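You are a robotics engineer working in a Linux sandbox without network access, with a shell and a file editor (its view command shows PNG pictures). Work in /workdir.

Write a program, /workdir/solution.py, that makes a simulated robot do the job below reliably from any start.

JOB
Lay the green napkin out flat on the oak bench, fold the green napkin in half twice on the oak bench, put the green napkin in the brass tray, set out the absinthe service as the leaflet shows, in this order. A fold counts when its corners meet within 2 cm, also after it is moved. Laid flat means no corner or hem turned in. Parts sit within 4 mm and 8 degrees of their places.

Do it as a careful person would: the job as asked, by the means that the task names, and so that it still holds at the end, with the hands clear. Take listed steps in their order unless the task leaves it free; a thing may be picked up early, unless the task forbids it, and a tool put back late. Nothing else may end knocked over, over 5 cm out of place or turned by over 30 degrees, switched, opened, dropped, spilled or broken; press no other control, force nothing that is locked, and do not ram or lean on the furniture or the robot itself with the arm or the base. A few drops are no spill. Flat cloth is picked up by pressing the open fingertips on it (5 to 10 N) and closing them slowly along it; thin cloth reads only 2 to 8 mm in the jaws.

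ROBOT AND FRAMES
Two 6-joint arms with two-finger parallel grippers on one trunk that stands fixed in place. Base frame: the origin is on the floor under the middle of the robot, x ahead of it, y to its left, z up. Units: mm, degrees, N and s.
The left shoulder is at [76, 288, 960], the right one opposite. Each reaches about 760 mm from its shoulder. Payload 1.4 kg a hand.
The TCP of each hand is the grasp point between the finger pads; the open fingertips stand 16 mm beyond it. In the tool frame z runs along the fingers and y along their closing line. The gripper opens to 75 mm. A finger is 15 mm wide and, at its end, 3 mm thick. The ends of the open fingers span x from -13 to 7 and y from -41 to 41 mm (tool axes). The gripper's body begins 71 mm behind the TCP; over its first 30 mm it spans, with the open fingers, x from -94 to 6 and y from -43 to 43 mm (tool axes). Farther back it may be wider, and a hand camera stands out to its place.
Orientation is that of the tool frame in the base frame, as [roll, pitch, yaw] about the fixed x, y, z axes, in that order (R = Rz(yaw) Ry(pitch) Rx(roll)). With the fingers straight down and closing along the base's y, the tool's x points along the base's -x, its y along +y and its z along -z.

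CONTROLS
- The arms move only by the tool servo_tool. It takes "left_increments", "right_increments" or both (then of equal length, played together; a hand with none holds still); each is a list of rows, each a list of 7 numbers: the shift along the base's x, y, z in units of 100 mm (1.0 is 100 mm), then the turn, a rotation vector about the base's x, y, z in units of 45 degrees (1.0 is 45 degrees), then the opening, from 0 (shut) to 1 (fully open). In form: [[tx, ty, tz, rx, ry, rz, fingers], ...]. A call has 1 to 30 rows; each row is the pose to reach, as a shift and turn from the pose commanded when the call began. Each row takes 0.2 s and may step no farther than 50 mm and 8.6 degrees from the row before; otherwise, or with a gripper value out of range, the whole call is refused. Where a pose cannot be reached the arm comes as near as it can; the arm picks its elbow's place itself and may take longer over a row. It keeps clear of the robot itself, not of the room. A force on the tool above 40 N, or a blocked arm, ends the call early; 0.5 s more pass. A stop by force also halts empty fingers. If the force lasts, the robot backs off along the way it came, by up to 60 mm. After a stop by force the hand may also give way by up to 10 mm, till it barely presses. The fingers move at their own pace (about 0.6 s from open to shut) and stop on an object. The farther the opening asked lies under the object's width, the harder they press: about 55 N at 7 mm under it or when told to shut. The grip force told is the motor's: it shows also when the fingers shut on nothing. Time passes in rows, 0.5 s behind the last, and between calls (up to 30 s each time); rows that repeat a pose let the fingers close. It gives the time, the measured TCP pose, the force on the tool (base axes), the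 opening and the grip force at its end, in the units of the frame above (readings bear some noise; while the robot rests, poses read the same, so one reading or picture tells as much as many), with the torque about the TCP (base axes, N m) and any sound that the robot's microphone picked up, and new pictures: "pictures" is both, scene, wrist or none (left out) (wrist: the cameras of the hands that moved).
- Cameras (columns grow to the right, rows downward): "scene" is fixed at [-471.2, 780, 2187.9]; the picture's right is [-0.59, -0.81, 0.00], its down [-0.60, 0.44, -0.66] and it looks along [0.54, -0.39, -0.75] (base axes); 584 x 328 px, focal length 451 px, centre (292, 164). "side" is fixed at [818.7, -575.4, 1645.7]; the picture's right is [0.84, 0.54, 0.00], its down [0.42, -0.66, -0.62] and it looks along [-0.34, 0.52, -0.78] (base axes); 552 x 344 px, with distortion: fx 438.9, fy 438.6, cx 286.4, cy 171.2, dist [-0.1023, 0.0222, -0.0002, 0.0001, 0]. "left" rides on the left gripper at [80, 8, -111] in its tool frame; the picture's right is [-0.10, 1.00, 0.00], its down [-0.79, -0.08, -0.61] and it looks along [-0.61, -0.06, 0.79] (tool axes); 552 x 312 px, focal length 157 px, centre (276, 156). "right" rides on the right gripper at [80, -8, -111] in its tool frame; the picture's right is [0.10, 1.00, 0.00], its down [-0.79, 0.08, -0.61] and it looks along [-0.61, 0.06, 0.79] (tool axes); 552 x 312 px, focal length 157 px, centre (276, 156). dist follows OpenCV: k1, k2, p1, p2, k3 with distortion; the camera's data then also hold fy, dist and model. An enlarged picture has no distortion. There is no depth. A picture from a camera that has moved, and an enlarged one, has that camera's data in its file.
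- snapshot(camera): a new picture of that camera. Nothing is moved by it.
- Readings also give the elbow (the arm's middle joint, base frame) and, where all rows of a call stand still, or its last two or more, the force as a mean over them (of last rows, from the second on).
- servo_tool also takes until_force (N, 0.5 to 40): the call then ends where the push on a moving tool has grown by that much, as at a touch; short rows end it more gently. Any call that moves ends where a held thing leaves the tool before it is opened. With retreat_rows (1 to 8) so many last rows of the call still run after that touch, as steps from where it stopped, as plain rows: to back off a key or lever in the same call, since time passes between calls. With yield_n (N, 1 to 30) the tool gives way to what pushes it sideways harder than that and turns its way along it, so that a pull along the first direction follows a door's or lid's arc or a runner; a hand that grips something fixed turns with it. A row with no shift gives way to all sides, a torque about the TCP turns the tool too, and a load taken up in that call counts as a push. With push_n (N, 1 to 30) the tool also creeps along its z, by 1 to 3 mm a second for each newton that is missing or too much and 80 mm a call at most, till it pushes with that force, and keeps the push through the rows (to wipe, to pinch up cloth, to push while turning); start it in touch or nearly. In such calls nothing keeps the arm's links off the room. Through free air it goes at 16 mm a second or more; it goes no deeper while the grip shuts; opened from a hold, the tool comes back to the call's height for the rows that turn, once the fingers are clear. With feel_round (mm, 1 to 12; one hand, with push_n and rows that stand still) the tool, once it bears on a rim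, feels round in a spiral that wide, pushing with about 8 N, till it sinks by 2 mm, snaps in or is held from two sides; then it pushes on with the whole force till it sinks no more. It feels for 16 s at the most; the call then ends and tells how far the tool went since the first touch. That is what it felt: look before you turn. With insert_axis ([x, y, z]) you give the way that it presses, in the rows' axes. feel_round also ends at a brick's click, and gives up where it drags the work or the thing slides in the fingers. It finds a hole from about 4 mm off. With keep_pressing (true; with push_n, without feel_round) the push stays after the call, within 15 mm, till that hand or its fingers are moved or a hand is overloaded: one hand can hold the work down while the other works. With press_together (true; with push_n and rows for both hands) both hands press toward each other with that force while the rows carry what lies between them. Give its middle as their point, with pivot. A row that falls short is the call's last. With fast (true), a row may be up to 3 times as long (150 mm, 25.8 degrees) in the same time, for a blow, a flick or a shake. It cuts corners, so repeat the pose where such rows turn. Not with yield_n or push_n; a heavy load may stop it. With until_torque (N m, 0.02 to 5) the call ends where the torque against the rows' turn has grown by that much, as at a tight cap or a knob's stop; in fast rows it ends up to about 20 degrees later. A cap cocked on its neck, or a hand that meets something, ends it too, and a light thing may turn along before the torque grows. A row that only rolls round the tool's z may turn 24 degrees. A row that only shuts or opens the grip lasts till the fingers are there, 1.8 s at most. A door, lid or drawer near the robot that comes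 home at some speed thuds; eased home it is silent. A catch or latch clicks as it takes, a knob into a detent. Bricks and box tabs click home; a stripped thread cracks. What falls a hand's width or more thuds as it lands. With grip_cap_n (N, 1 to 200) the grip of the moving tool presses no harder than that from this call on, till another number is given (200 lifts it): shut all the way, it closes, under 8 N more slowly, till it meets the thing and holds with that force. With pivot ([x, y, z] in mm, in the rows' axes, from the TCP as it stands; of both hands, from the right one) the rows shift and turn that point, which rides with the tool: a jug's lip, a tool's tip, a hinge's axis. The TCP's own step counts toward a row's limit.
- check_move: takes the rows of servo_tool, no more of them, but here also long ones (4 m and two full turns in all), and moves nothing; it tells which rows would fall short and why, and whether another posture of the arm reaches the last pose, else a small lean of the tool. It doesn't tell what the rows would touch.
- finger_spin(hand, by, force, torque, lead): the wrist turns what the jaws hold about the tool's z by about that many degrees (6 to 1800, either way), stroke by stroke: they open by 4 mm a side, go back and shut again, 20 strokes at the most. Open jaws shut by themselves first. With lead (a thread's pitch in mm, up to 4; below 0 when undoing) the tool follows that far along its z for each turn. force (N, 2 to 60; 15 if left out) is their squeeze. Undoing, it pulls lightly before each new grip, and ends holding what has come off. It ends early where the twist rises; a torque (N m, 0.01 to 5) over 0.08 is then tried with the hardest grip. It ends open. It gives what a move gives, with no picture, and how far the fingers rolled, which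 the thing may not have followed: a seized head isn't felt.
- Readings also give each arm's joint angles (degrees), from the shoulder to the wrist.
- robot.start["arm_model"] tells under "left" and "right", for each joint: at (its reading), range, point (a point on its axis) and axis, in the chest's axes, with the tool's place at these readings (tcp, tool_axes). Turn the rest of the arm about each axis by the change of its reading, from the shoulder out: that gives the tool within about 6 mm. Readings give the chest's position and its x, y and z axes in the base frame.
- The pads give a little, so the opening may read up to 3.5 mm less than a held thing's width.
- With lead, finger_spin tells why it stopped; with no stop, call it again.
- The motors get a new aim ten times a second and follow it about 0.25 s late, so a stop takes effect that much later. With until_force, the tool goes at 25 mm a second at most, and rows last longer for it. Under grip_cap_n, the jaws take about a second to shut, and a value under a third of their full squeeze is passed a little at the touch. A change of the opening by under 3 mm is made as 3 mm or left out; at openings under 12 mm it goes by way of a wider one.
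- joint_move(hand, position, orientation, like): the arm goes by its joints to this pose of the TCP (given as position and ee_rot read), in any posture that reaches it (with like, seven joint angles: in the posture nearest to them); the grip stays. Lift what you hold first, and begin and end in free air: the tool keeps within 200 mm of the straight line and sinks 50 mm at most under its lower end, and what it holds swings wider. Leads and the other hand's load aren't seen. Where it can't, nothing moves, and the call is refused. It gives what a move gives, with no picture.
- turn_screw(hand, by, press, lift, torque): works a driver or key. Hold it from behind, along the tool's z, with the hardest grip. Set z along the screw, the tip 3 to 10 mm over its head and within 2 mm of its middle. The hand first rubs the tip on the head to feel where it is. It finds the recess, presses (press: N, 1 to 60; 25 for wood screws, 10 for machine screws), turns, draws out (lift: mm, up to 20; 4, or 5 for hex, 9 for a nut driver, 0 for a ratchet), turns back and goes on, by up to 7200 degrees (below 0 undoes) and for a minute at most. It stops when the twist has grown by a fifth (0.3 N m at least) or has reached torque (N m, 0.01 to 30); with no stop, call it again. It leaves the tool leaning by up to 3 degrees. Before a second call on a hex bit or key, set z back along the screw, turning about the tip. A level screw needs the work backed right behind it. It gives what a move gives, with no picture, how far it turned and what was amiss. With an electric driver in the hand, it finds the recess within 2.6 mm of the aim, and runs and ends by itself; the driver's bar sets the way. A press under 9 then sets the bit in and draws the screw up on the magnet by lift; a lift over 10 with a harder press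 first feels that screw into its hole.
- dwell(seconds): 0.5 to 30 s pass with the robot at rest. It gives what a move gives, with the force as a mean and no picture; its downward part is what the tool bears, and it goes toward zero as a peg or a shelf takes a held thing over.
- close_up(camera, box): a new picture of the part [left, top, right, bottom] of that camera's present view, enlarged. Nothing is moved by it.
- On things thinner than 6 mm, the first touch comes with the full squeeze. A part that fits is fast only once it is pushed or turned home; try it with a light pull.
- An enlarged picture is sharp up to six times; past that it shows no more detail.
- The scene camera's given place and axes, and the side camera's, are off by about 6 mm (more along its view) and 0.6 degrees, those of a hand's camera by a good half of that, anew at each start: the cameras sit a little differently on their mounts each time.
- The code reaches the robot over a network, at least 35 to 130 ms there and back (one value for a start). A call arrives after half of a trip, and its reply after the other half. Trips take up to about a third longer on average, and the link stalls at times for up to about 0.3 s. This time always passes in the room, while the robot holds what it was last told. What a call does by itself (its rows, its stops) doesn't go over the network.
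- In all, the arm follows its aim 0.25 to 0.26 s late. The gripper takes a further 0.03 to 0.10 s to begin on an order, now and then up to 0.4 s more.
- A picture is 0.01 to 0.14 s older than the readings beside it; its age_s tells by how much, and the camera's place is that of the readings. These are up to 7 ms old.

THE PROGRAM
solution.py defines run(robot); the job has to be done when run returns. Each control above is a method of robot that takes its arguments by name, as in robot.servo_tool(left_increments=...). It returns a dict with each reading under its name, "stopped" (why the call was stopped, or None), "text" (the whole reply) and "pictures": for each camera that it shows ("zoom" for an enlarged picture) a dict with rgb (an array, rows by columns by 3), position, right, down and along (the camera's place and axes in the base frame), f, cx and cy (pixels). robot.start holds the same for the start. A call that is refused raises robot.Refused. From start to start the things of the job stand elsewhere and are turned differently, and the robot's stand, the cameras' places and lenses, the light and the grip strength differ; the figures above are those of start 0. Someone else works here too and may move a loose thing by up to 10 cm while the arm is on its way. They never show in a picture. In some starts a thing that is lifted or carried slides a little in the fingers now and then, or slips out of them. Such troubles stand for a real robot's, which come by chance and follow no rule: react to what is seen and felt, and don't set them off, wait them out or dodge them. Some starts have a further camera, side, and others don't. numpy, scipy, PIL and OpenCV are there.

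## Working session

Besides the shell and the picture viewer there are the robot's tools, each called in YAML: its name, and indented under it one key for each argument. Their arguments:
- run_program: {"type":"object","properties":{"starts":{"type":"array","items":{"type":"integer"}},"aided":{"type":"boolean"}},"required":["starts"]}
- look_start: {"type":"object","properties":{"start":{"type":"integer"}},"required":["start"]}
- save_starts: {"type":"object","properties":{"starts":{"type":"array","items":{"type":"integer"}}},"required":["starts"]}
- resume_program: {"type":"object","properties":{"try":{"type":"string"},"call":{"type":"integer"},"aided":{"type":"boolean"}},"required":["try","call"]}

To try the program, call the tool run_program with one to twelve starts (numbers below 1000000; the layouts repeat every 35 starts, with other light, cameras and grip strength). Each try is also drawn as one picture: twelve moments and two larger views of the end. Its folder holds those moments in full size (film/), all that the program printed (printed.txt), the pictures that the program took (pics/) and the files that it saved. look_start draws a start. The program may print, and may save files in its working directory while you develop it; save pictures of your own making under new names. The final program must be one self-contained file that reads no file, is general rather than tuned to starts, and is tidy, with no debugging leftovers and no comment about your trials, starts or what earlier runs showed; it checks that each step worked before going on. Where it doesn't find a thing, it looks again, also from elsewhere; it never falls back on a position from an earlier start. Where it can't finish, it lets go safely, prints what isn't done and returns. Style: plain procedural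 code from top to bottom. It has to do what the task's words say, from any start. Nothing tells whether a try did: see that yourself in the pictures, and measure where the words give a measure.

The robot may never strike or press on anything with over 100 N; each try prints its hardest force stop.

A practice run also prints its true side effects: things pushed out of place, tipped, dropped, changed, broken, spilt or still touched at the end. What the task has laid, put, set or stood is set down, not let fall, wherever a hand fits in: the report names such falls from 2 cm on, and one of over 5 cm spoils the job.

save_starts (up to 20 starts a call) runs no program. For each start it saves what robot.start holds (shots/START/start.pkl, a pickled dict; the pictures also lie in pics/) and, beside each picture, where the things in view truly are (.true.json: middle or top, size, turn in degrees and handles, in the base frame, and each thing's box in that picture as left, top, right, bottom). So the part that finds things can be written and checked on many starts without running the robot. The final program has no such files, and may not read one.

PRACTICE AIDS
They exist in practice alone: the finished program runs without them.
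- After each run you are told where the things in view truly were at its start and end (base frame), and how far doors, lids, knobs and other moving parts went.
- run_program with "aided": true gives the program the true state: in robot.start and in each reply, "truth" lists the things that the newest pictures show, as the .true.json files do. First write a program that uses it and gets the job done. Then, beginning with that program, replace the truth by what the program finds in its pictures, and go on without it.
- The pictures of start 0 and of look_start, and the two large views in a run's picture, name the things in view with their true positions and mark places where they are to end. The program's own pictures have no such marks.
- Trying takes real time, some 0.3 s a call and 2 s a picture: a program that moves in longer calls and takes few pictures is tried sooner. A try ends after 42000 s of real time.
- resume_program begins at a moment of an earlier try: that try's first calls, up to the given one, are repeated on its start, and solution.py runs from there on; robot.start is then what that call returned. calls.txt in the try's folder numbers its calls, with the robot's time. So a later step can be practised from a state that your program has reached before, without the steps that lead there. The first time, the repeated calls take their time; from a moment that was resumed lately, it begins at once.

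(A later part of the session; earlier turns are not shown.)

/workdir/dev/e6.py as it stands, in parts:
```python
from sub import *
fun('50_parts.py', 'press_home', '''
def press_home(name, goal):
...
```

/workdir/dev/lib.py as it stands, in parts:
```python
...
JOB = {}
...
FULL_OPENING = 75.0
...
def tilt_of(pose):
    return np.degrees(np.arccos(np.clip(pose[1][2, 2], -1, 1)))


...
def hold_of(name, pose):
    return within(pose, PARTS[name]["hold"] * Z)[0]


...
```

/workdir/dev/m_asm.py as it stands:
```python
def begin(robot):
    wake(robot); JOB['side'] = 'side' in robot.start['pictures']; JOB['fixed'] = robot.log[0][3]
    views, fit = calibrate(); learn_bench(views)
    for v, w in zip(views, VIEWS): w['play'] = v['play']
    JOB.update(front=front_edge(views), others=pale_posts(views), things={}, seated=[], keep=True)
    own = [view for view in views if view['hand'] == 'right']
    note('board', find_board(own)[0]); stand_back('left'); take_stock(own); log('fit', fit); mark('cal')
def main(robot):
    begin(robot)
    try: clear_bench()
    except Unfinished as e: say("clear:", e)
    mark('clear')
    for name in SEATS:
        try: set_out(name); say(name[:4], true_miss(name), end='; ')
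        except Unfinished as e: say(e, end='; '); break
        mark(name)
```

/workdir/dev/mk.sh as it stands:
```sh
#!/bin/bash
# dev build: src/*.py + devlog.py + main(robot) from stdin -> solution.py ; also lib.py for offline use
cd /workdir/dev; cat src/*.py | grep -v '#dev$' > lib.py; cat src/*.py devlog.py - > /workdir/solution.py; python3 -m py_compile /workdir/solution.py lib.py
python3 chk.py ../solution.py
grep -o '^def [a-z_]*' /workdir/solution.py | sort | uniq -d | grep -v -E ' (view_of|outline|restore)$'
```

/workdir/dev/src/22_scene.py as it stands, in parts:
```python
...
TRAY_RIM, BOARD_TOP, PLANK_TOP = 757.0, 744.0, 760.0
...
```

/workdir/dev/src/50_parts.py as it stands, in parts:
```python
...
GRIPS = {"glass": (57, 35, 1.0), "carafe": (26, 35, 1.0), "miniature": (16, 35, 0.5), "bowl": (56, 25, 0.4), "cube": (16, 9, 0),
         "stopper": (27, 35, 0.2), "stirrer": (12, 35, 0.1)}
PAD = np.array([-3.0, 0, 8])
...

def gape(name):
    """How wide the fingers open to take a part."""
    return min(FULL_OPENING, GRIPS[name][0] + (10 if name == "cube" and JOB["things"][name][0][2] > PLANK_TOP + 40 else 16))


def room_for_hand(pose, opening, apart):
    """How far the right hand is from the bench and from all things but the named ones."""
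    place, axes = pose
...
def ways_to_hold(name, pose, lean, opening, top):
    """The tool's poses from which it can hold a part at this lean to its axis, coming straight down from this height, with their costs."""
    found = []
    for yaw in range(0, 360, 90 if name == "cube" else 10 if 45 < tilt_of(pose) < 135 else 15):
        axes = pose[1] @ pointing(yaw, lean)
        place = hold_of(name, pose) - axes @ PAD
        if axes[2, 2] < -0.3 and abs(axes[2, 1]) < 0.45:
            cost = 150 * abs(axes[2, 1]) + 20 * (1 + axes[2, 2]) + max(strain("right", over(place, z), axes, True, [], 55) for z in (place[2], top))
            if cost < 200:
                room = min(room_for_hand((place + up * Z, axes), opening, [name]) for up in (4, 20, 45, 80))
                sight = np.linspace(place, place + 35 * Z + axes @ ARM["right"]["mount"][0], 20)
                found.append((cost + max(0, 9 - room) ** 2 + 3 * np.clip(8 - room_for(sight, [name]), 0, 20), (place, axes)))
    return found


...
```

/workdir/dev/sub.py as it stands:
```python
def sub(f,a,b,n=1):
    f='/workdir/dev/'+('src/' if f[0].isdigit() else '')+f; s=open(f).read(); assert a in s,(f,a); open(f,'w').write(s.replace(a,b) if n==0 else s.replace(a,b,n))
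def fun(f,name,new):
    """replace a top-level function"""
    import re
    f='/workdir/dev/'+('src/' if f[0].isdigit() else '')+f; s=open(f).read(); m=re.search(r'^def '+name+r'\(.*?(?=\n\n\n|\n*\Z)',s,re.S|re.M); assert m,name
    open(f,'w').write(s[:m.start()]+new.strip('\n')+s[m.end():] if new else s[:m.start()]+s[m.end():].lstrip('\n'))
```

```bash
cd /workdir/dev; cat > e7.py <<'EOF'
from sub import *
fun('50_parts.py', 'gape', '''
def gape(name):
    """How wide the fingers open to take a part: less inside the bowl, more for one that lies."""
    pose = JOB["things"][name]
    spare = 10 if name == "cube" and pose[0][2] > PLANK_TOP + 40 else 26 if 45 < tilt_of(pose) < 135 else 16
    return min(FULL_OPENING, GRIPS[name][0] + spare)
''')
sub('50_parts.py', '''        place = hold_of(name, pose) - axes @ PAD
''', '''        place = hold_of(name, pose) - axes @ PAD
        place[0] += np.clip(215 - place[0], 0, max(0, (opening - GRIPS[name][0]) / 2 - 5)) * (abs(axes[0, 1]) > 0.9)
''')
EOF
python e7.py; ./mk.sh < m_asm.py
cat src/22_scene.py src/25_see_cloth.py
```

```text
# ---------------------------------------------------------------- seeing the bench

TRAY = (250.0, 250.0)
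TRAY_RIM, BOARD_TOP, PLANK_TOP = 757.0, 744.0, 760.0


def tones(rgb):
    """Lightness, greenness and blueness, each on a scale of logarithms."""
    red, green, blue = np.moveaxis(np.log(rgb + 6.0), -1, 0)
    return np.stack([green, green - red, blue - green], -1)


def level_tones(views, grid):
    """The middling tones that these views show on a level, counted from those of the bench; NaN where none sees it."""
    stack = np.array([np.where((seen(view, grid) & (length(grid - view["place"]) < 2.2 * (view["place"][2] - BENCH)))[..., None],
                               tones(sample(view["rgb"].astype(np.float32), project(view, grid))) - JOB["bench"][view["hand"]], np.nan) for view in views])
    count = np.isfinite(stack).sum(0)
    return np.take_along_axis(np.sort(stack, 0), np.maximum(count - 1, 0)[None] // 2, 0)[0]


def learn_bench(views):
    """Notes the tones in which each hand's camera shows the bench."""
    grid = level_grid((280, -150), (680, 350), 8, BENCH)
    JOB["bench"] = {hand: np.median(np.concatenate([tones(sample(view["rgb"], project(view, grid)))[seen(view, grid)]
                                                    for view in views if view["hand"] == hand]), axis=0) for hand in SIDE}


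def find_rectangle(evidence, grid, size, yaws, band=12.0):
    """The middle and heading of the rectangle with the most evidence inside its edges and the least outside them, and its score up to 1."""
    cell = grid[1, 0, 0] - grid[0, 0, 0]
    reach = cell * np.ceil((np.hypot(*size) / 2 + band) / cell)
    offsets = level_grid([-reach] * 2, [reach + cell / 2] * 2, cell, 0)
    best = -1, None, None
    for yaw in yaws:
        inside = (np.array(size) / 2 - abs(offsets @ along(np.array([yaw, yaw + 90])).T)).min(-1)
        pattern = (np.clip(inside / cell, -1, 1) * np.clip(1 - abs(inside) / band, 0, 1)).astype(np.float32)
        scores = cv2.filter2D(np.nan_to_num(evidence - 0.5).astype(np.float32), -1, pattern / abs(pattern).sum() * 2, borderType=cv2.BORDER_CONSTANT)
        if scores.max() > best[0]:
            best = scores.max(), grid[np.unravel_index(scores.argmax(), scores.shape)], yaw
    return best[1], best[2], best[0]


def pin_rectangle(views, evidence, size, z, low, high, yaws):
    """Finds a rectangle coarsely on this part of a level, then finely. `evidence` tells from tones how much they look like it."""
    grid = level_grid(low, high, 4.0, z)
    middle, yaw, _ = find_rectangle(evidence(level_tones(views, grid)), grid, size, yaws, 24)
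    grid = level_grid(middle - np.hypot(*size) / 2 - 25, middle + np.hypot(*size) / 2 + 25, 1.5, z)
    return find_rectangle(evidence(level_tones(views, grid)), grid, size, yaw + np.arange(-4, 4.1, 0.5), 9)


def ramp(value, low, high):
    return np.clip((value - low) / (high - low), 0, 1)


def find_tray(views):
    return pin_rectangle(views, lambda t: ramp(t[..., 2], -0.25, -0.55), TRAY, TRAY_RIM, (100, 0), (720, 850), range(0, 90, 4))


def front_edge(views):
    """How far ahead the bench begins."""
    grid = level_grid((60, -100), (330, 300), 2.0, BENCH)
    dark = np.median(np.nan_to_num(level_tones(views, grid)[..., 0], nan=-1), axis=1) < -0.6
    return grid[np.nonzero(dark)[0].max(initial=0), 0, 0] + 1


def pale_posts(views):
    """Posts on the grey and white things that stand on the left and far parts of the bench."""
    grid = level_grid((330, 0), (900, 860), 10.0, BENCH + 10)
    tone = level_tones(views, grid)
    pale = ndimage.binary_opening((tone[..., 2] > 0.17) & (tone[..., 1] < 0.5) & (tone[..., 0] > -1.3), np.ones((3, 3)))
    return [(*point[:2], 25, 850) for point in grid[::3, ::3][(ndimage.binary_dilation(pale) & ~ndimage.binary_erosion(pale, iterations=2))[::3, ::3]]]




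# ---------------------------------------------------------------- seeing cloth

NAPKIN = 370.0
BLUNT = 10.0


def shows_cloth(view, points):
    return sample(tones(blur(view["rgb"], 0.7))[..., 1], project(view, points), -1) > JOB["bench"][view["hand"]][1] + 0.33


def signed_distance(mask):
    inside, outside = (cv2.distanceTransform(part.astype(np.uint8), cv2.DIST_L2, 5) for part in (mask, ~mask))
    return np.where(mask, inside - 0.5, 0.5 - outside)


def outline(views, low=(150, -260), high=(800, 700)):
    """The napkin's outline on the bench, a point to a millimetre, counter-clockwise, and how far the views disagree there.

    Where an edge lies flat they agree, but for one from which a fold hides it; where it is not seen twice the disagreement counts as large.
    """
    grid = level_grid(low, high, 1.0, BENCH + 1)
    green = np.array([ndimage.binary_fill_holes(shows_cloth(view, grid)) for view in views])
    visible = np.array([seen(view, grid) for view in views])
    mask = ndimage.binary_opening((green | ~visible).all(0) & visible.any(0), iterations=2)
    contours, _ = cv2.findContours(mask.astype(np.uint8), cv2.RETR_EXTERNAL, cv2.CHAIN_APPROX_NONE)
    if not contours or max(map(cv2.contourArea, contours)) < 1500:
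        return None
    cells = max(contours, key=cv2.contourArea)[:, 0, ::-1]
    cells = cells[::-1] if cv2.contourArea(cells.astype(np.int32), True) < 0 else cells
    points = ndimage.gaussian_filter1d(grid[tuple(cells.T)], 1.5, axis=0, mode="wrap")
    beyond = np.array([signed_distance(g | ~v)[tuple(cells.T)] for g, v in zip(green, visible)])
    counts = np.array([signed_distance(v)[tuple(cells.T)] for v in visible]) > beyond + 2
    ranked = np.sort(np.where(counts, beyond, 0), 0)
    gaps = np.select([counts.sum(0) > 2, counts.sum(0) > 1], [np.minimum(ranked[-1], 2 * ranked[-2] + 5), ranked[-1]], 30)
    way = np.r_[0, np.cumsum(length(np.diff(points, axis=0)))]
    table = np.stack([np.interp(np.arange(way[-1]), way, column) for column in np.c_[points, gaps].T], 1)
    return table[:, :3], table[:, 3]


def area(points):
    return cv2.contourArea(points[:, :2].astype(np.float32))


def fit_line(points):
    """The middle of these points, their direction from first to last, and how far they stray from that line."""
    middle = points.mean(0)
    way = np.linalg.svd(points - middle, full_matrices=False)[2][0]
    return middle, way * np.sign(way @ (points[-1] - points[0])), np.cross(way, points - middle)[:, 2].std()


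def crossing(one, other):
    (a, u), (b, v) = one[:2], other[:2]
    return a + u * np.cross(b - a, v)[2] / np.cross(u, v)[2]


def flat_corners(shape):
    """The right-angled corners of an outline, the flattest first.

    Each has its tip, the heading of its bisector, and a fault that is small for a true corner.
    """
    points, gaps = shape
    count = len(points)
    before, after = unit(points - np.roll(points, 25, 0)), unit(np.roll(points, -25, 0) - points)
    bend = np.degrees(np.arctan2(np.cross(before, after)[:, 2], (before * after).sum(1)))
    corners = []
    for k in np.nonzero((bend > 45) & (bend == ndimage.maximum_filter1d(bend, 51, mode="wrap")))[0]:
        sides = [(k + way * np.arange(min(300, count // 2))) % count for way in (1, -1)]
        lines = [fit_line(points[side[10:60]]) for side in sides]
        angle = np.degrees(np.arccos(lines[0][1] @ lines[1][1]))
        if not 50 < angle < 130:
            continue
        tip = crossing(*lines)
        runs = [np.argmax(np.r_[(abs(np.cross(line[1], points[side] - line[0])[:, 2]) > 4 + 0.08 * np.arange(len(side)))[20:] | (gaps[side] > 12)[20:], True]) + 20
                for side, line in zip(sides, lines)]
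        raised = [np.median(gaps[side[:60]]) for side in sides]
        fault = abs(angle - 90) / 8 + max(raised) / 2.5 + (lines[0][2] + lines[1][2]) / 2 + length(points[k] - tip) / 8 + max(0, 80 - min(runs)) / 20
        corners.append(dict(tip=tip, inward=heading(lines[0][1] + lines[1][1]), fault=fault))
    return sorted(corners, key=lambda corner: corner["fault"])


def corner_at(shape, point):
    """The flat corner at this point of an outline, or else the blunt end that stands for it."""
    near = shape[0][length(shape[0] - point) < 110]
    inward = heading(near.mean(0) - point)
    blunt = dict(tip=point + 8 * along(inward), inward=inward, fault=BLUNT)
    return next((corner for corner in flat_corners(shape) if corner["fault"] < BLUNT and length(corner["tip"] - point) < 30), blunt)


def bounding_corners(shape):
    """The corners of the least rectangle round an outline, counter-clockwise."""
    box = cv2.boxPoints(cv2.minAreaRect(shape[0][:, :2].astype(np.float32)))
    return np.array([at_height(point, BENCH + 1) for point in (box if cv2.contourArea(box, True) > 0 else box[::-1])])


def four_corners(shape):
    """The corners of an outline that is nearly a rectangle, counter-clockwise."""
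    tips = [corner["tip"] for corner in flat_corners(shape)]
    return np.array([min([tip for tip in tips if length(tip - corner) < 35] or [corner], key=lambda tip: length(tip - corner))
                     for corner in bounding_corners(shape)])


def edge_distance(view, point, way, asides, near, far):
    """How far from a point the cloth's straight edge lies that way, judged on lines so far to its left; NaN if it is not seen."""
    steps = np.arange(near, far, 0.5)
    points = at_height(point, BENCH + 1) + np.asarray(asides)[:, None, None] * np.cross(Z, way) + steps[:, None] * way
    green, visible = shows_cloth(view, points), seen(view, points)
    edges = ndimage.binary_erosion(visible, np.ones((1, 9)))[:, 1:] & green[:, :-1] & ~ndimage.binary_closing(green, np.ones((1, 7)))[:, 1:]
    found = edges.any(1)
    if found.sum() < 4:
        return np.nan
    return theilslopes(steps[edges.argmax(1)][found], np.asarray(asides)[found], method="joint")[1]
```

```bash
cd /workdir/dev; cat src/30_cloth.py
```

```text
# ---------------------------------------------------------------- handling cloth

def stances(plans):
    """Tool axes for each hand, with level fingertips, and their cost.

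    A plan is the place on the bench, the headings allowed for the closing line, the best one first,
    and a place that the hand is to get to later with the turn about the upright that it will have made there.
    """
    options = {}
    for hand, (place, lines, later, spin) in plans.items():
        choices = [(touching(place, axes, 0), axes, abs(lean) / 2 + abs(wrap(line - lines[0], 180)))
                   for line in lines for quarter in (90, -90) for lean in range(-36, 37, 6)
                   for axes in [pointing(line + quarter, lean)]]
        costs = np.array([cost + strain(hand, *pose, alone=len(plans) > 1) + max(0, abs(yaw_of(hand, pose) + spin - heading(later - SHOULDER[hand])) - 105)
                          for *pose, cost in choices])
        best = np.argsort(costs)[:30]
        options[hand] = [choices[k][1] for k in best], costs[best], np.array([balls(hand, *choices[k][:2]) for k in best])
    if len(options) == 1:
        return {hand: axes[0] for hand, (axes, _, _) in options.items()}, min(costs)
    (one, one_cost, a), (other, other_cost, b) = options.values()
    a, b = a[:, None, :, None], b[None, :, None]
    room = (length(a[..., :3] - b[..., :3]) - a[..., 3] - b[..., 3]).min((2, 3))
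    costs = one_cost[:, None] + other_cost + 3 * np.maximum(0, 15 - room)
    i, j = np.unravel_index(costs.argmin(), costs.shape)
    return dict(zip(options, (one[i], other[j]))), costs[i, j]


def touching(place, axes, opening):
    """The tool's place at which its fingertips, their middle over `place`, meet the bench."""
    tips = np.array([[x, y, 16] for x in (-9, 5) for y in (-opening / 2, opening / 2)]) @ axes.T
    return at_height(place - tips[tips[:, 2] < tips[:, 2].min() + 4].mean(0) * [1, 1, 0], BENCH - tips[:, 2].min())


def set_down(poses, force, margin=6):
    """Lowers the fingertips from over these poses onto the bench, anew where they land aside, and presses them on it."""
    aims, astray = {hand: place for hand, (place, _) in poses.items()}, list(poses)
    for _ in range(3):
        glide({hand: (aims[hand] + 15 * Z, poses[hand][1]) for hand in astray}, free=False)
        raise_by(astray, -12, 5, free=False)
        misses = {hand: (tool(hand)[0] - poses[hand][0]) * [1, 1, 0] for hand in astray}
        astray = [hand for hand, miss in misses.items() if abs(miss @ poses[hand][1][:, 1]) > margin]
        if not astray:
            break
        for hand in astray:
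            aims[hand] = aims[hand] - 0.7 * misses[hand]
    raise_by(poses, -3, push=-force * Z, free=False)


def work_fingers(ways, opening):
    """Slowly opens or shuts the pressed fingers, while each hand goes its way along the bench. The last 13 mm go in one step."""
    goals = {hand: (ARM[hand]["aim"][0] + way, ARM[hand]["aim"][1]) for hand, way in ways.items()}
    for _ in range(3):
        count = 1 + int(max(abs(ARM[hand]["opening"] - opening) for hand in ways) / 5)
        paths = {hand: [joints(hand, *pose) for pose in line(ARM[hand]["aim"], goals[hand], 35, count)] for hand in ways}
        grips = {hand: np.linspace(ARM[hand]["grip"], opening, count + 1)[1:] for hand in ways}
        reply = send({hand: orders_for(hand, path) for hand, path in paths.items()},
                     {hand: np.where(grip < 13, 13 * (opening > 0), grip) for hand, grip in grips.items()})
        if not reply["stopped"]:
            break
    for hand in ways:
        ARM[hand]["aim"] = goals[hand]


def ruck(poses, force, margin=6):
    """Presses the open fingertips on the cloth at these poses and draws it up between them."""
    set_down(poses, force, margin)
    work_fingers({hand: 0 * Z for hand in poses}, 15)


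def ease_off(hands, height):
    raise_by(hands, 2, push=0 * Z, free=False)
    raise_by(hands, height - 2, free=False)


def grip_ruck(hands):
    """Lifts the fingertips off the bench and grips the cloth between them, gently at first, then hard."""
    ease_off(hands, 4)
    for cap in (6, 20, 200):
        set_fingers(list(hands), 0, grip_cap_n=cap)
    for hand in [hand for hand in hands if ARM[hand]["opening"] > 5 and JOB["reply"][hand + "_gripper_force"] < 35]:
        log('   snap', hand, ARM[hand]['opening'])  #dev
        set_fingers(hand, ARM[hand]["opening"] + 5)
        set_fingers(hand, 0)
    raise_by(hands, 8, free=False)


def pinch(grips, width=50, force=3):
    """Pinches up the cloth with one hand or both. A grip is the place between the open fingertips and the tool's axes."""
    poses = {hand: (touching(place, axes, width), axes) for hand, (place, axes) in grips.items()}
    travel({hand: raised(hand, pose, BENCH + 100) for hand, pose in poses.items()}, grip=width)
    for extra in (0, 3):
        ruck(poses, force + extra)
        grip_ruck(poses)
        poses = {hand: pose for hand, pose in poses.items() if not holds(hand)}
        if not poses:
            break
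        set_fingers(list(poses), width)
    raise_by(grips, 20, free=False)
    return not poses


def fingertips(hand):
    place, axes = tool(hand)
    return place + axes @ [-2, 0, 16]


def span():
    return length(tool("left")[0] - tool("right")[0])


def holds(hand):
    return 0.5 < ARM[hand]["opening"] < 20 and JOB["reply"][hand + "_gripper_force"] > 6


def course(start, stops):
    """The hands' poses on the way through stops, each giving every hand a place and the axes wished for, and the highest cost on it."""
    wished, poses, worst = start, [start], 0
    for stop in stops:
        count = max(1 + int(max(length(stop[hand][0] - wished[hand][0]) / 80, length(turn_of(stop[hand][1] @ wished[hand][1].T)) / 30)) for hand in stop)
        for wishes in zip(*(line(wished[hand], stop[hand], 0, count) for hand in stop)):
            found, cost = easiest(dict(zip(stop, wishes)), poses[-1])
            poses, worst = poses + [found], max(worst, cost)
        wished = stop
    return poses, worst


def carry(stops, step=30):
    """Takes the hands together through stops, each giving every hand a place and the axes wished for."""
    poses, cost = course({hand: ARM[hand]["aim"] for hand in stops[0]}, stops)
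    log('   carry cost', round(cost, 1)) if cost > 10 else None  #dev
    paths = {hand: [] for hand in stops[0]}
    for start, end in zip(poses, poses[1:]):
        count = max(len(line(start[hand], end[hand], step)) for hand in paths)
        for hand in paths:
            paths[hand] += line(start[hand], end[hand], step, count)
    return follow(paths, free=False)


def facing(hand, way):
    """Upright axes at which the finger on the side of the cloth's body stands towards this heading, as far as the wrist turns."""
    return pointing(np.clip(yaw_of(hand) + wrap(way - 90 * ARM[hand]["inner"] - yaw_of(hand)), -120, 120))


def pair(x, z, apart, way=90):
    """A stop for both hands side by side over the lane, the cloth's body turned so far from straight ahead towards the other hand."""
    return {hand: (np.array([x, JOB["lane"] + side * apart / 2, z]), facing(hand, -side * way)) for hand, side in SIDE.items()}


def stretch(x, z, apart, most=500):
    """Draws the hands apart till the cloth is taut between them. Returns its length there."""
    for apart in np.arange(apart + 25, most + 25, 25):
        carry([pair(x, z, apart, 70)])
        if apart - span() > 10:
            break
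    return span()


def inside(corner, least):
    """The first spot on a corner's bisector, at least so far from its tip, at which there is room for a finger."""
    spots, posts = corner["tip"] + np.outer(least + np.arange(0, 90, 5), along(corner["inward"])), np.array(JOB["posts"])
    free = (spots[:, 0] > max(JOB["front"] + 12, 222)) & ((cdist(spots[:, :2], posts[:, :2]) - posts[:, 2]).min(1) > 20)
    return spots[free.argmax()]


def corner_grips(corners, way, width=50):
    """Grips a little inside these corners, so that their tips are not creased, and their cost. `way` is as for `pair`, where the cloth will be laid."""
    spots = {hand: inside(corner, width - 25) + width / 2 * along(corner["inward"]) for hand, corner in corners.items()}
    axes, cost = stances({hand: (spots[hand], corner["inward"] + np.array([0, -10, 10]), np.array([400, JOB["lane"] + 150 * SIDE[hand], 0]),
                                 wrap(-way * SIDE[hand] - corner["inward"])) for hand, corner in corners.items()})
    return {hand: (spots[hand], axes[hand]) for hand in corners}, cost


def take_corners(corners, way=45, width=50):
    """Pinches the cloth at flat corners. Tells whether all are held."""
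    grips, cost = corner_grips(corners, way, width)
    log('   take', round(cost), *[desc(h, at_height(p, 751), a) for h, (p, a) in grips.items()])  #dev
    for hand, corner in corners.items():
        ARM[hand]["inner"] = np.sign(grips[hand][1][:, 1] @ along(corner["inward"]))
    return cost < 150 and pinch(grips, width)


def let_go(places, width=70):
    """Sets the held cloth down at these places and strokes the pinched ridges out flat with the opening fingers."""
    inward = {hand: heading(ARM[hand]["inner"] * ARM[hand]["aim"][1][:, 1]) for hand in places}
    poses = {}
    for hand, place in places.items():
        options = [pointing(inward[hand] - 90 * ARM[hand]["inner"] + spin, lean) for spin in (0, -15, 15, -30, 30) for lean in range(-36, 37, 6)]
        end = at_height(place, BENCH + 16) - width / 2 * along(inward[hand])
        axes = min(options, key=lambda axes: strain(hand, end, axes) + length(turn_of(axes @ ARM[hand]["aim"][1].T)) / 2)
        poses[hand] = touching(place, axes, 0), axes
    glide({hand: (place + 22 * Z, axes) for hand, (place, axes) in poses.items()}, 20, free=False)
    set_down(poses, 2.5)
    work_fingers({hand: -ARM[hand]["inner"] * axes[:, 1] * width / 2 for hand, (_, axes) in poses.items()}, width)
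    ease_off(places, 90)


def survey(middle, half=200):
    """The napkin's outline, each quarter of this square seen from two sides."""
    views = []
    for hand, side in SIDE.items():
        stand_back(other_hand(hand))
        for ahead in (-1, 1) if half > 170 else (0,):
            views += inspect(hand, square_round(middle + np.array([ahead, side, 0]) * half / 2 * abs(ahead), half * (1 - 0.35 * abs(ahead))), 2, 25, 350)
    return outline(views)


# ---------------------------------------------------------------- spreading the napkin

def find_napkin(middle, half):
    """The napkin's outline; where it reaches beyond the square that is looked at, it is looked at anew."""
    for _ in range(3):
        shape = survey(middle, half)
        if shape is None:
            middle, half = np.array([430, JOB["lane"], BENCH]), 280
            continue
        low, high = shape[0].min(0), shape[0].max(0)
        if max((middle - low)[:2].max(), (high - middle)[:2].max()) < half + 25:
            break
        middle, half = (low + high) / 2, max(160, (high - low).max() / 2 + 25)
    if shape is None:
        raise Unfinished("the napkin is not to be seen")
    return shape


def napkin_ends(shape):
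    """The four corners of the nearly open napkin: near right, far right, far left, near left."""
    points = bounding_corners(shape)
    points = np.roll(points, -np.argmin(points @ [1, 1, 0]), 0)
    return [corner_at(shape, shape[0][np.argmin(length(shape[0] - point))]) for point in points]


def dents(shape, tips):
    """For each hem between these corners: the point of its outline that lies farthest in, the heading inward, and how far in that is."""
    found = []
    for start, end in zip(tips, np.roll(tips, -1, 0)):
        inward = np.cross(Z, unit(end - start))
        hem = shape[0][length(shape[0] - (start + end) / 2) < NAPKIN / 3]
        depths = np.r_[(hem - start) @ inward, 0]
        found.append(dict(tip=np.r_[hem, [(start + end) / 2]][depths.argmax()], inward=heading(inward), fault=depths.max()))
    return found


def lies_flat(shape):
    """Tells whether this outline is that of the whole napkin, with no corner or hem turned in."""
    tips = four_corners(shape)
    short, sides = cdist(tips, shape[0]).min(1), length(tips - np.roll(tips, 1, 0))
    log('   flat?', round(area(shape[0]) / NAPKIN ** 2, 3), tips[:, :2].round().tolist(), short.round(), sides.round(), [round(c['fault']) for c in dents(shape, tips)])  #dev
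    return (area(shape[0]) > 0.95 * NAPKIN ** 2 and short.max() < 11 and abs(sides - NAPKIN).max() < 14
            and max(dent["fault"] for dent in dents(shape, tips)) < 11)


def put_down():
    """Lays what the hands hold of the napkin down along the lane and lets go of it."""
    hands = [hand for hand in SIDE if holds(hand) and ARM[hand]["aim"][0][2] > 830]
    for hand in SIDE.keys() - hands:
        set_fingers(hand, 60)
        raise_by([hand], max(1, 880 - ARM[hand]["aim"][0][2]))
        stand_back(hand)
    if hands:
        stops = [pair(x, z, min(span(), 300) if len(hands) == 2 else 100) for x, z in ((330, 1000), (540, 790))]
        carry([{hand: stop[hand] for hand in hands} for stop in stops])
        set_fingers(hands, 60)
        raise_by(hands, 70)


def lay_out(back):
    """Stretches the napkin between two neighbouring corners and lays it out, trailing to the far side (`back` 1) or the near one (-1).

    Its hem meets the bench at a shallow slope, so that it is swept out and not tucked under; so do the held corners, the other way.
    """
    carry([pair(400, 1000, 240, 70), pair(400, 1130, 240, 70)])
    apart = stretch(400, 1130, 230) - 6
    spy(f'taut {apart:.0f}', (400, JOB['lane'], 900), 330)  #dev
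    if not all(map(holds, SIDE)):
        return put_down()
    start = np.clip(JOB["front"] + 455, 640, 655) if back > 0 else max(JOB["front"] + 20, 215)
    carry([pair(start - back * way, z, apart - narrow, 90 - back * spin) for way, z, narrow, spin in
           ((0, 1110, 0, 20), (15, 1075, 0, 20), (115, 1032, 0, 25), (310, 815, 0, 45), (262, 768, 50, 45), (320, 765, 0, 45))], 20)
    spy('swept', (420, JOB['lane'], 760), 290)  #dev
    let_go({hand: ARM[hand]["aim"][0] for hand in SIDE})


def trailing_corner(hand, middle, half, way, fits):
    """The corner of the napkin that this hand sees round there and whose tip fits, else its end that way; None if there is neither."""
    shape = outline(inspect(hand, square_round(middle, half)))
    if shape is None:
        return None
    log('   corners', [(c['tip'][:2].round().tolist(), round(c['inward']), round(float(c['fault']), 1)) for c in flat_corners(shape)[:4]])  #dev
    ends = sorted((point for point, gap in zip(*shape) if gap < 20 and fits(point)), key=lambda point: -point @ along(way))
    options = [corner for corner in flat_corners(shape) if corner["fault"] < 7 and fits(corner["tip"])] + [corner_at(shape, end) for end in ends[:1]]
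    return options[0] if options else None


def take_heap(shape, side):
    """Takes the crumpled napkin into the left hand by its end towards the heading `side`, by its upper folds alone if that can be."""
    middle = shape[0].mean(0)
    end = shape[0][np.argmax((shape[0] - middle) @ along(side))]
    inward = heading(middle - end)
    place = end + 30 * along(inward)
    axes = stances({"left": (place, inward + np.array([0, 20, -20]), place, 0)})[0]["left"]
    ARM["left"]["inner"] = np.sign(axes[:, 1] @ along(inward))
    travel({"left": (touching(place, axes, 50) + 110 * Z, axes)}, grip=50)
    for farther, height in ((0, 15), (12, 12), (4, 7)):
        move("left", *(touching(place + farther * along(inward), axes, 50) + up * Z for up in (55, height)), step=20, grip=50, free=False)
        set_fingers("left", 0, rows=2)
        log('   bite', ARM['left']['opening'], holds('left'))  #dev
        raise_by(["left"], 40)
        if holds("left"):
            return True
    return pinch({"left": (place + 15 * along(inward), axes)}, 60, 4)


def trail_out(foot, path):
    """Takes the left hand over the napkin's foot and on to the left, by a path of ways and heights. Returns the corner that trails, or None."""
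    axes = facing("left", -90)
    stand_back("right")
    carry([{"left": (at_height(foot + way * Y, z), turn(-25 * X * (z < 950)) @ axes)} for way, z in path], 25)
    spy('dragged', (400, JOB['lane'] + 50, 780), 290); mark('dragged')  #dev
    if not holds("left"):
        return None
    return trailing_corner("right", foot + 70 * Y, 140, -90, lambda tip: tip[1] < min(fingertips("left")[1] - 190, 150))


def open_heap(shape, side, first=None):
    """Gets two neighbouring corners of the crumpled napkin into the hands. Tells whether it did.

    Drawn out by a corner, or else by its end towards the heading `side`, it ends in a corner; stretched between these two holds, it ends in another.
    """
    lane, corner = JOB["lane"], None
    stand_back("right")
    first = first or next((corner for corner in flat_corners(shape) if corner["fault"] < 5 and corner_grips({"left": corner}, 90)[1] < 60), None)
    if not (take_corners({"left": first}, 90) if first else take_heap(shape, side)):
        return False
    if not first:
        corner = trail_out(shape[0][shape[0][:, 1].argmin()] - 30 * X, ((150, 1000), (340, 890)))
    if holds("left") and not (corner and corner["fault"] < 7):
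        touch = 1200 if first else 1140
        corner = trail_out(np.array([380, min(lane - 140, 0), 0]), ((190, 1000), (140, 1220), (0, 1220), (15, touch + 15), (145, touch - 50), (touch - 800, 880)))
    if not (corner and take_corners({"right": corner})):
        return False
    carry([pair(380, 1080, 280)])
    apart = stretch(380, 1080, 280) - 15
    nap(f'taut {apart:.0f}')  #dev
    if not all(map(holds, SIDE)):
        return False
    near = max(JOB["front"] + 80, 255)
    carry([pair(near + way, z, apart) for way, z in ((0, 1080), (10, 1035), (140, 970), (295, 790))], 25)
    set_fingers("left", 60)
    raise_by(["left"], 90)
    spy('triangle', (420, lane, 760), 290); mark('triangle')  #dev
    if corner["fault"] >= BLUNT:
        return False
    corner = trailing_corner("left", (near + 70, lane), 150, 180, lambda tip: tip[0] < near + 200 and 170 < length(tip - fingertips("right")) < 350)
    return bool(corner) and take_corners({"left": corner}) and holds("right")


def flat_pairs(shape):
    """Neighbouring corners for the two hands, each pair with the side to which the cloth lies from them and with its fault."""
    corners = [corner for corner in flat_corners(shape) if corner["fault"] < 6.5] + (napkin_ends(shape) if area(shape[0]) > 0.6 * NAPKIN ** 2 else [])
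    pairs = []
    for left, right in ((left, right) for left in corners for right in corners):
        hem = left["tip"] - right["tip"]
        back = np.sign(along(left["inward"])[0])
        if (length(hem) > 260 and abs(heading(hem) - 90) < 40 and abs(wrap(left["inward"] - heading(hem) + 180 - 45 * back)) < 30
                and abs(wrap(right["inward"] - heading(hem) + 45 * back)) < 30):
            cost = corner_grips({"left": left, "right": right}, 90 - 45 * back)[1]
            pairs += [({"left": left, "right": right}, back, max(left["fault"], right["fault"]) + cost / 25)] if cost < 150 else []
    return pairs


def dragging(hand, spots):
    """The easiest tool axes for the shut fingertips on and over these spots of the bench, and their cost."""
    out = heading(spots[0] - SHOULDER[hand])
    options = [(pointing(out + spin, lean, out + aside), lean / 2 + abs(spin) / 20)
               for spin in range(-105, 106, 35) for lean in (0, 12, 22, 32, 40, 46) for aside in (0, -35, 35)[:1 + lean]]
    costs = [cost + max(strain(hand, touching(spot, axes, 0) + up * Z, axes, alone=True) for spot in spots for up in (0, 50)) for axes, cost in options]
    return options[np.argmin(costs)][0], min(costs)


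def stroke(corners, goals):
    """Presses the shut fingers on two opposite corners or hems of the napkin and draws them to their goals and a little apart."""
    spots = {hand: inside(corner, 20 if corner["fault"] < BLUNT else 35) for hand, corner in corners.items()}
    ways = {hand: (goals[hand] - corners[hand]["tip"] + 12 * unit(goals[hand] - goals[other_hand(hand)])) * [1, 1, 0] for hand in SIDE}
    backs = {hand: 25 * along(corner["inward"]) for hand, corner in corners.items()}
    found = {hand: dragging(hand, [spots[hand], spots[hand] + backs[hand], spots[hand] + ways[hand]]) for hand in SIDE}
    axes = {hand: axes for hand, (axes, _) in found.items()}
    log('   stroke', *[f"{found[h][1]:.0f} {ways[h][:2].round()} " + desc(h, at_height(spots[h], 751), axes[h]) for h in axes])  #dev
    places = {hand: touching(spots[hand], axes[hand], 0) for hand in SIDE}
    if max(cost for _, cost in found.values()) > 90 or clearance({hand: (places[hand] + backs[hand], axes[hand]) for hand in SIDE}) < 0:
        return
    travel({hand: (places[hand] + backs[hand] + 60 * Z, axes[hand]) for hand in SIDE}, grip=0)
    glide({hand: (places[hand] + backs[hand] + 12 * Z, axes[hand]) for hand in SIDE}, free=False)
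    glide({hand: (places[hand] + 5 * Z, axes[hand]) for hand in SIDE}, 10, free=False)
    raise_by(SIDE, -5, push=-3 * Z, free=False)
    shift(ways, 7, free=False)
    ease_off(SIDE, 50)


def smooth_out(shape, middle):
    """Draws the ridges out of the open napkin and the napkin to this middle, by its diagonals, then by its hems. Returns its outline."""
    goals, done = middle + NAPKIN / 2 * np.array([[-1, -1, 0], [1, -1, 0], [1, 1, 0], [-1, 1, 0]]), []
    for least in (0.66, 0.72, 0.84, 0.92):
        ends = napkin_ends(shape)
        pulls = [(goal - end["tip"]) @ unit(goal - middle) for goal, end in zip(goals, ends)]
        if area(shape[0]) < least * NAPKIN ** 2 or lies_flat(shape) and max(pulls) < 25 and (sum(pulls) < 12 or len(done) > 1):
            break
        hems = dict(zip(SIDE, dents(shape, np.array([end["tip"] for end in ends]))[2::-2]))
        left, right = max((2, 0), (3, 1), key=lambda pair: max(pulls[k] for k in pair) - 100 * done.count(pair))
        if len(done) > 1 and max(hem["fault"] for hem in hems.values()) >= BLUNT:
            stroke(hems, {hand: hem["tip"] - 1.5 * hem["fault"] * along(hem["inward"]) for hand, hem in hems.items()})
        else:
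            stroke({"left": ends[left], "right": ends[right]}, {"left": goals[left], "right": goals[right]})
        done.append((left, right))
        corners_(spy('stroked', (420, JOB['lane'], 760), 290)); say('s', JOB['robot'].truth['green napkin']['lies_open'], end=' ')  #dev
        shape = find_napkin(middle, 210)
    return shape


def spread_napkin(shape, first=None):
    """Lays the napkin of this outline out flat in the lane, by the corner `first` if one is given. Returns its outline then."""
    middle, used = np.array([max(JOB["front"] + 215, 430), JOB["lane"], BENCH]), []
    for side in (60, 90, 40, 110, 60, 90, 40, 110, None)[-1 - JOB.get('passes', 8):]:
        shape = smooth_out(shape, middle)
        if lies_flat(shape):
            return shape
        if side is None:
            raise Unfinished("the napkin does not lie flat")
        corners, back, _ = min(flat_pairs(shape), key=lambda option: option[2] + 3 * used.count(option[1]), default=(None, 1, 0))
        if area(shape[0]) < 0.56 * NAPKIN ** 2 and (first or len(used) > 1):
            corners, back = None, 1
        used = used + [back] if corners else [1]
        log('== pass', side, 'pair' if corners else 'heap', back, _)  #dev
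        if take_corners(corners, 90 - 45 * back) if corners else open_heap(shape, side, first):
            lay_out(back)
        else:
            put_down()
        t = spy('free', (420, JOB['lane'], 760), 290); corners_(t); mark('free'); say('pair' if corners else 'heap', back, JOB['robot'].truth['green napkin']['lies_open'], end=' ')  #dev
        shape, first = find_napkin(middle, 220), None
```

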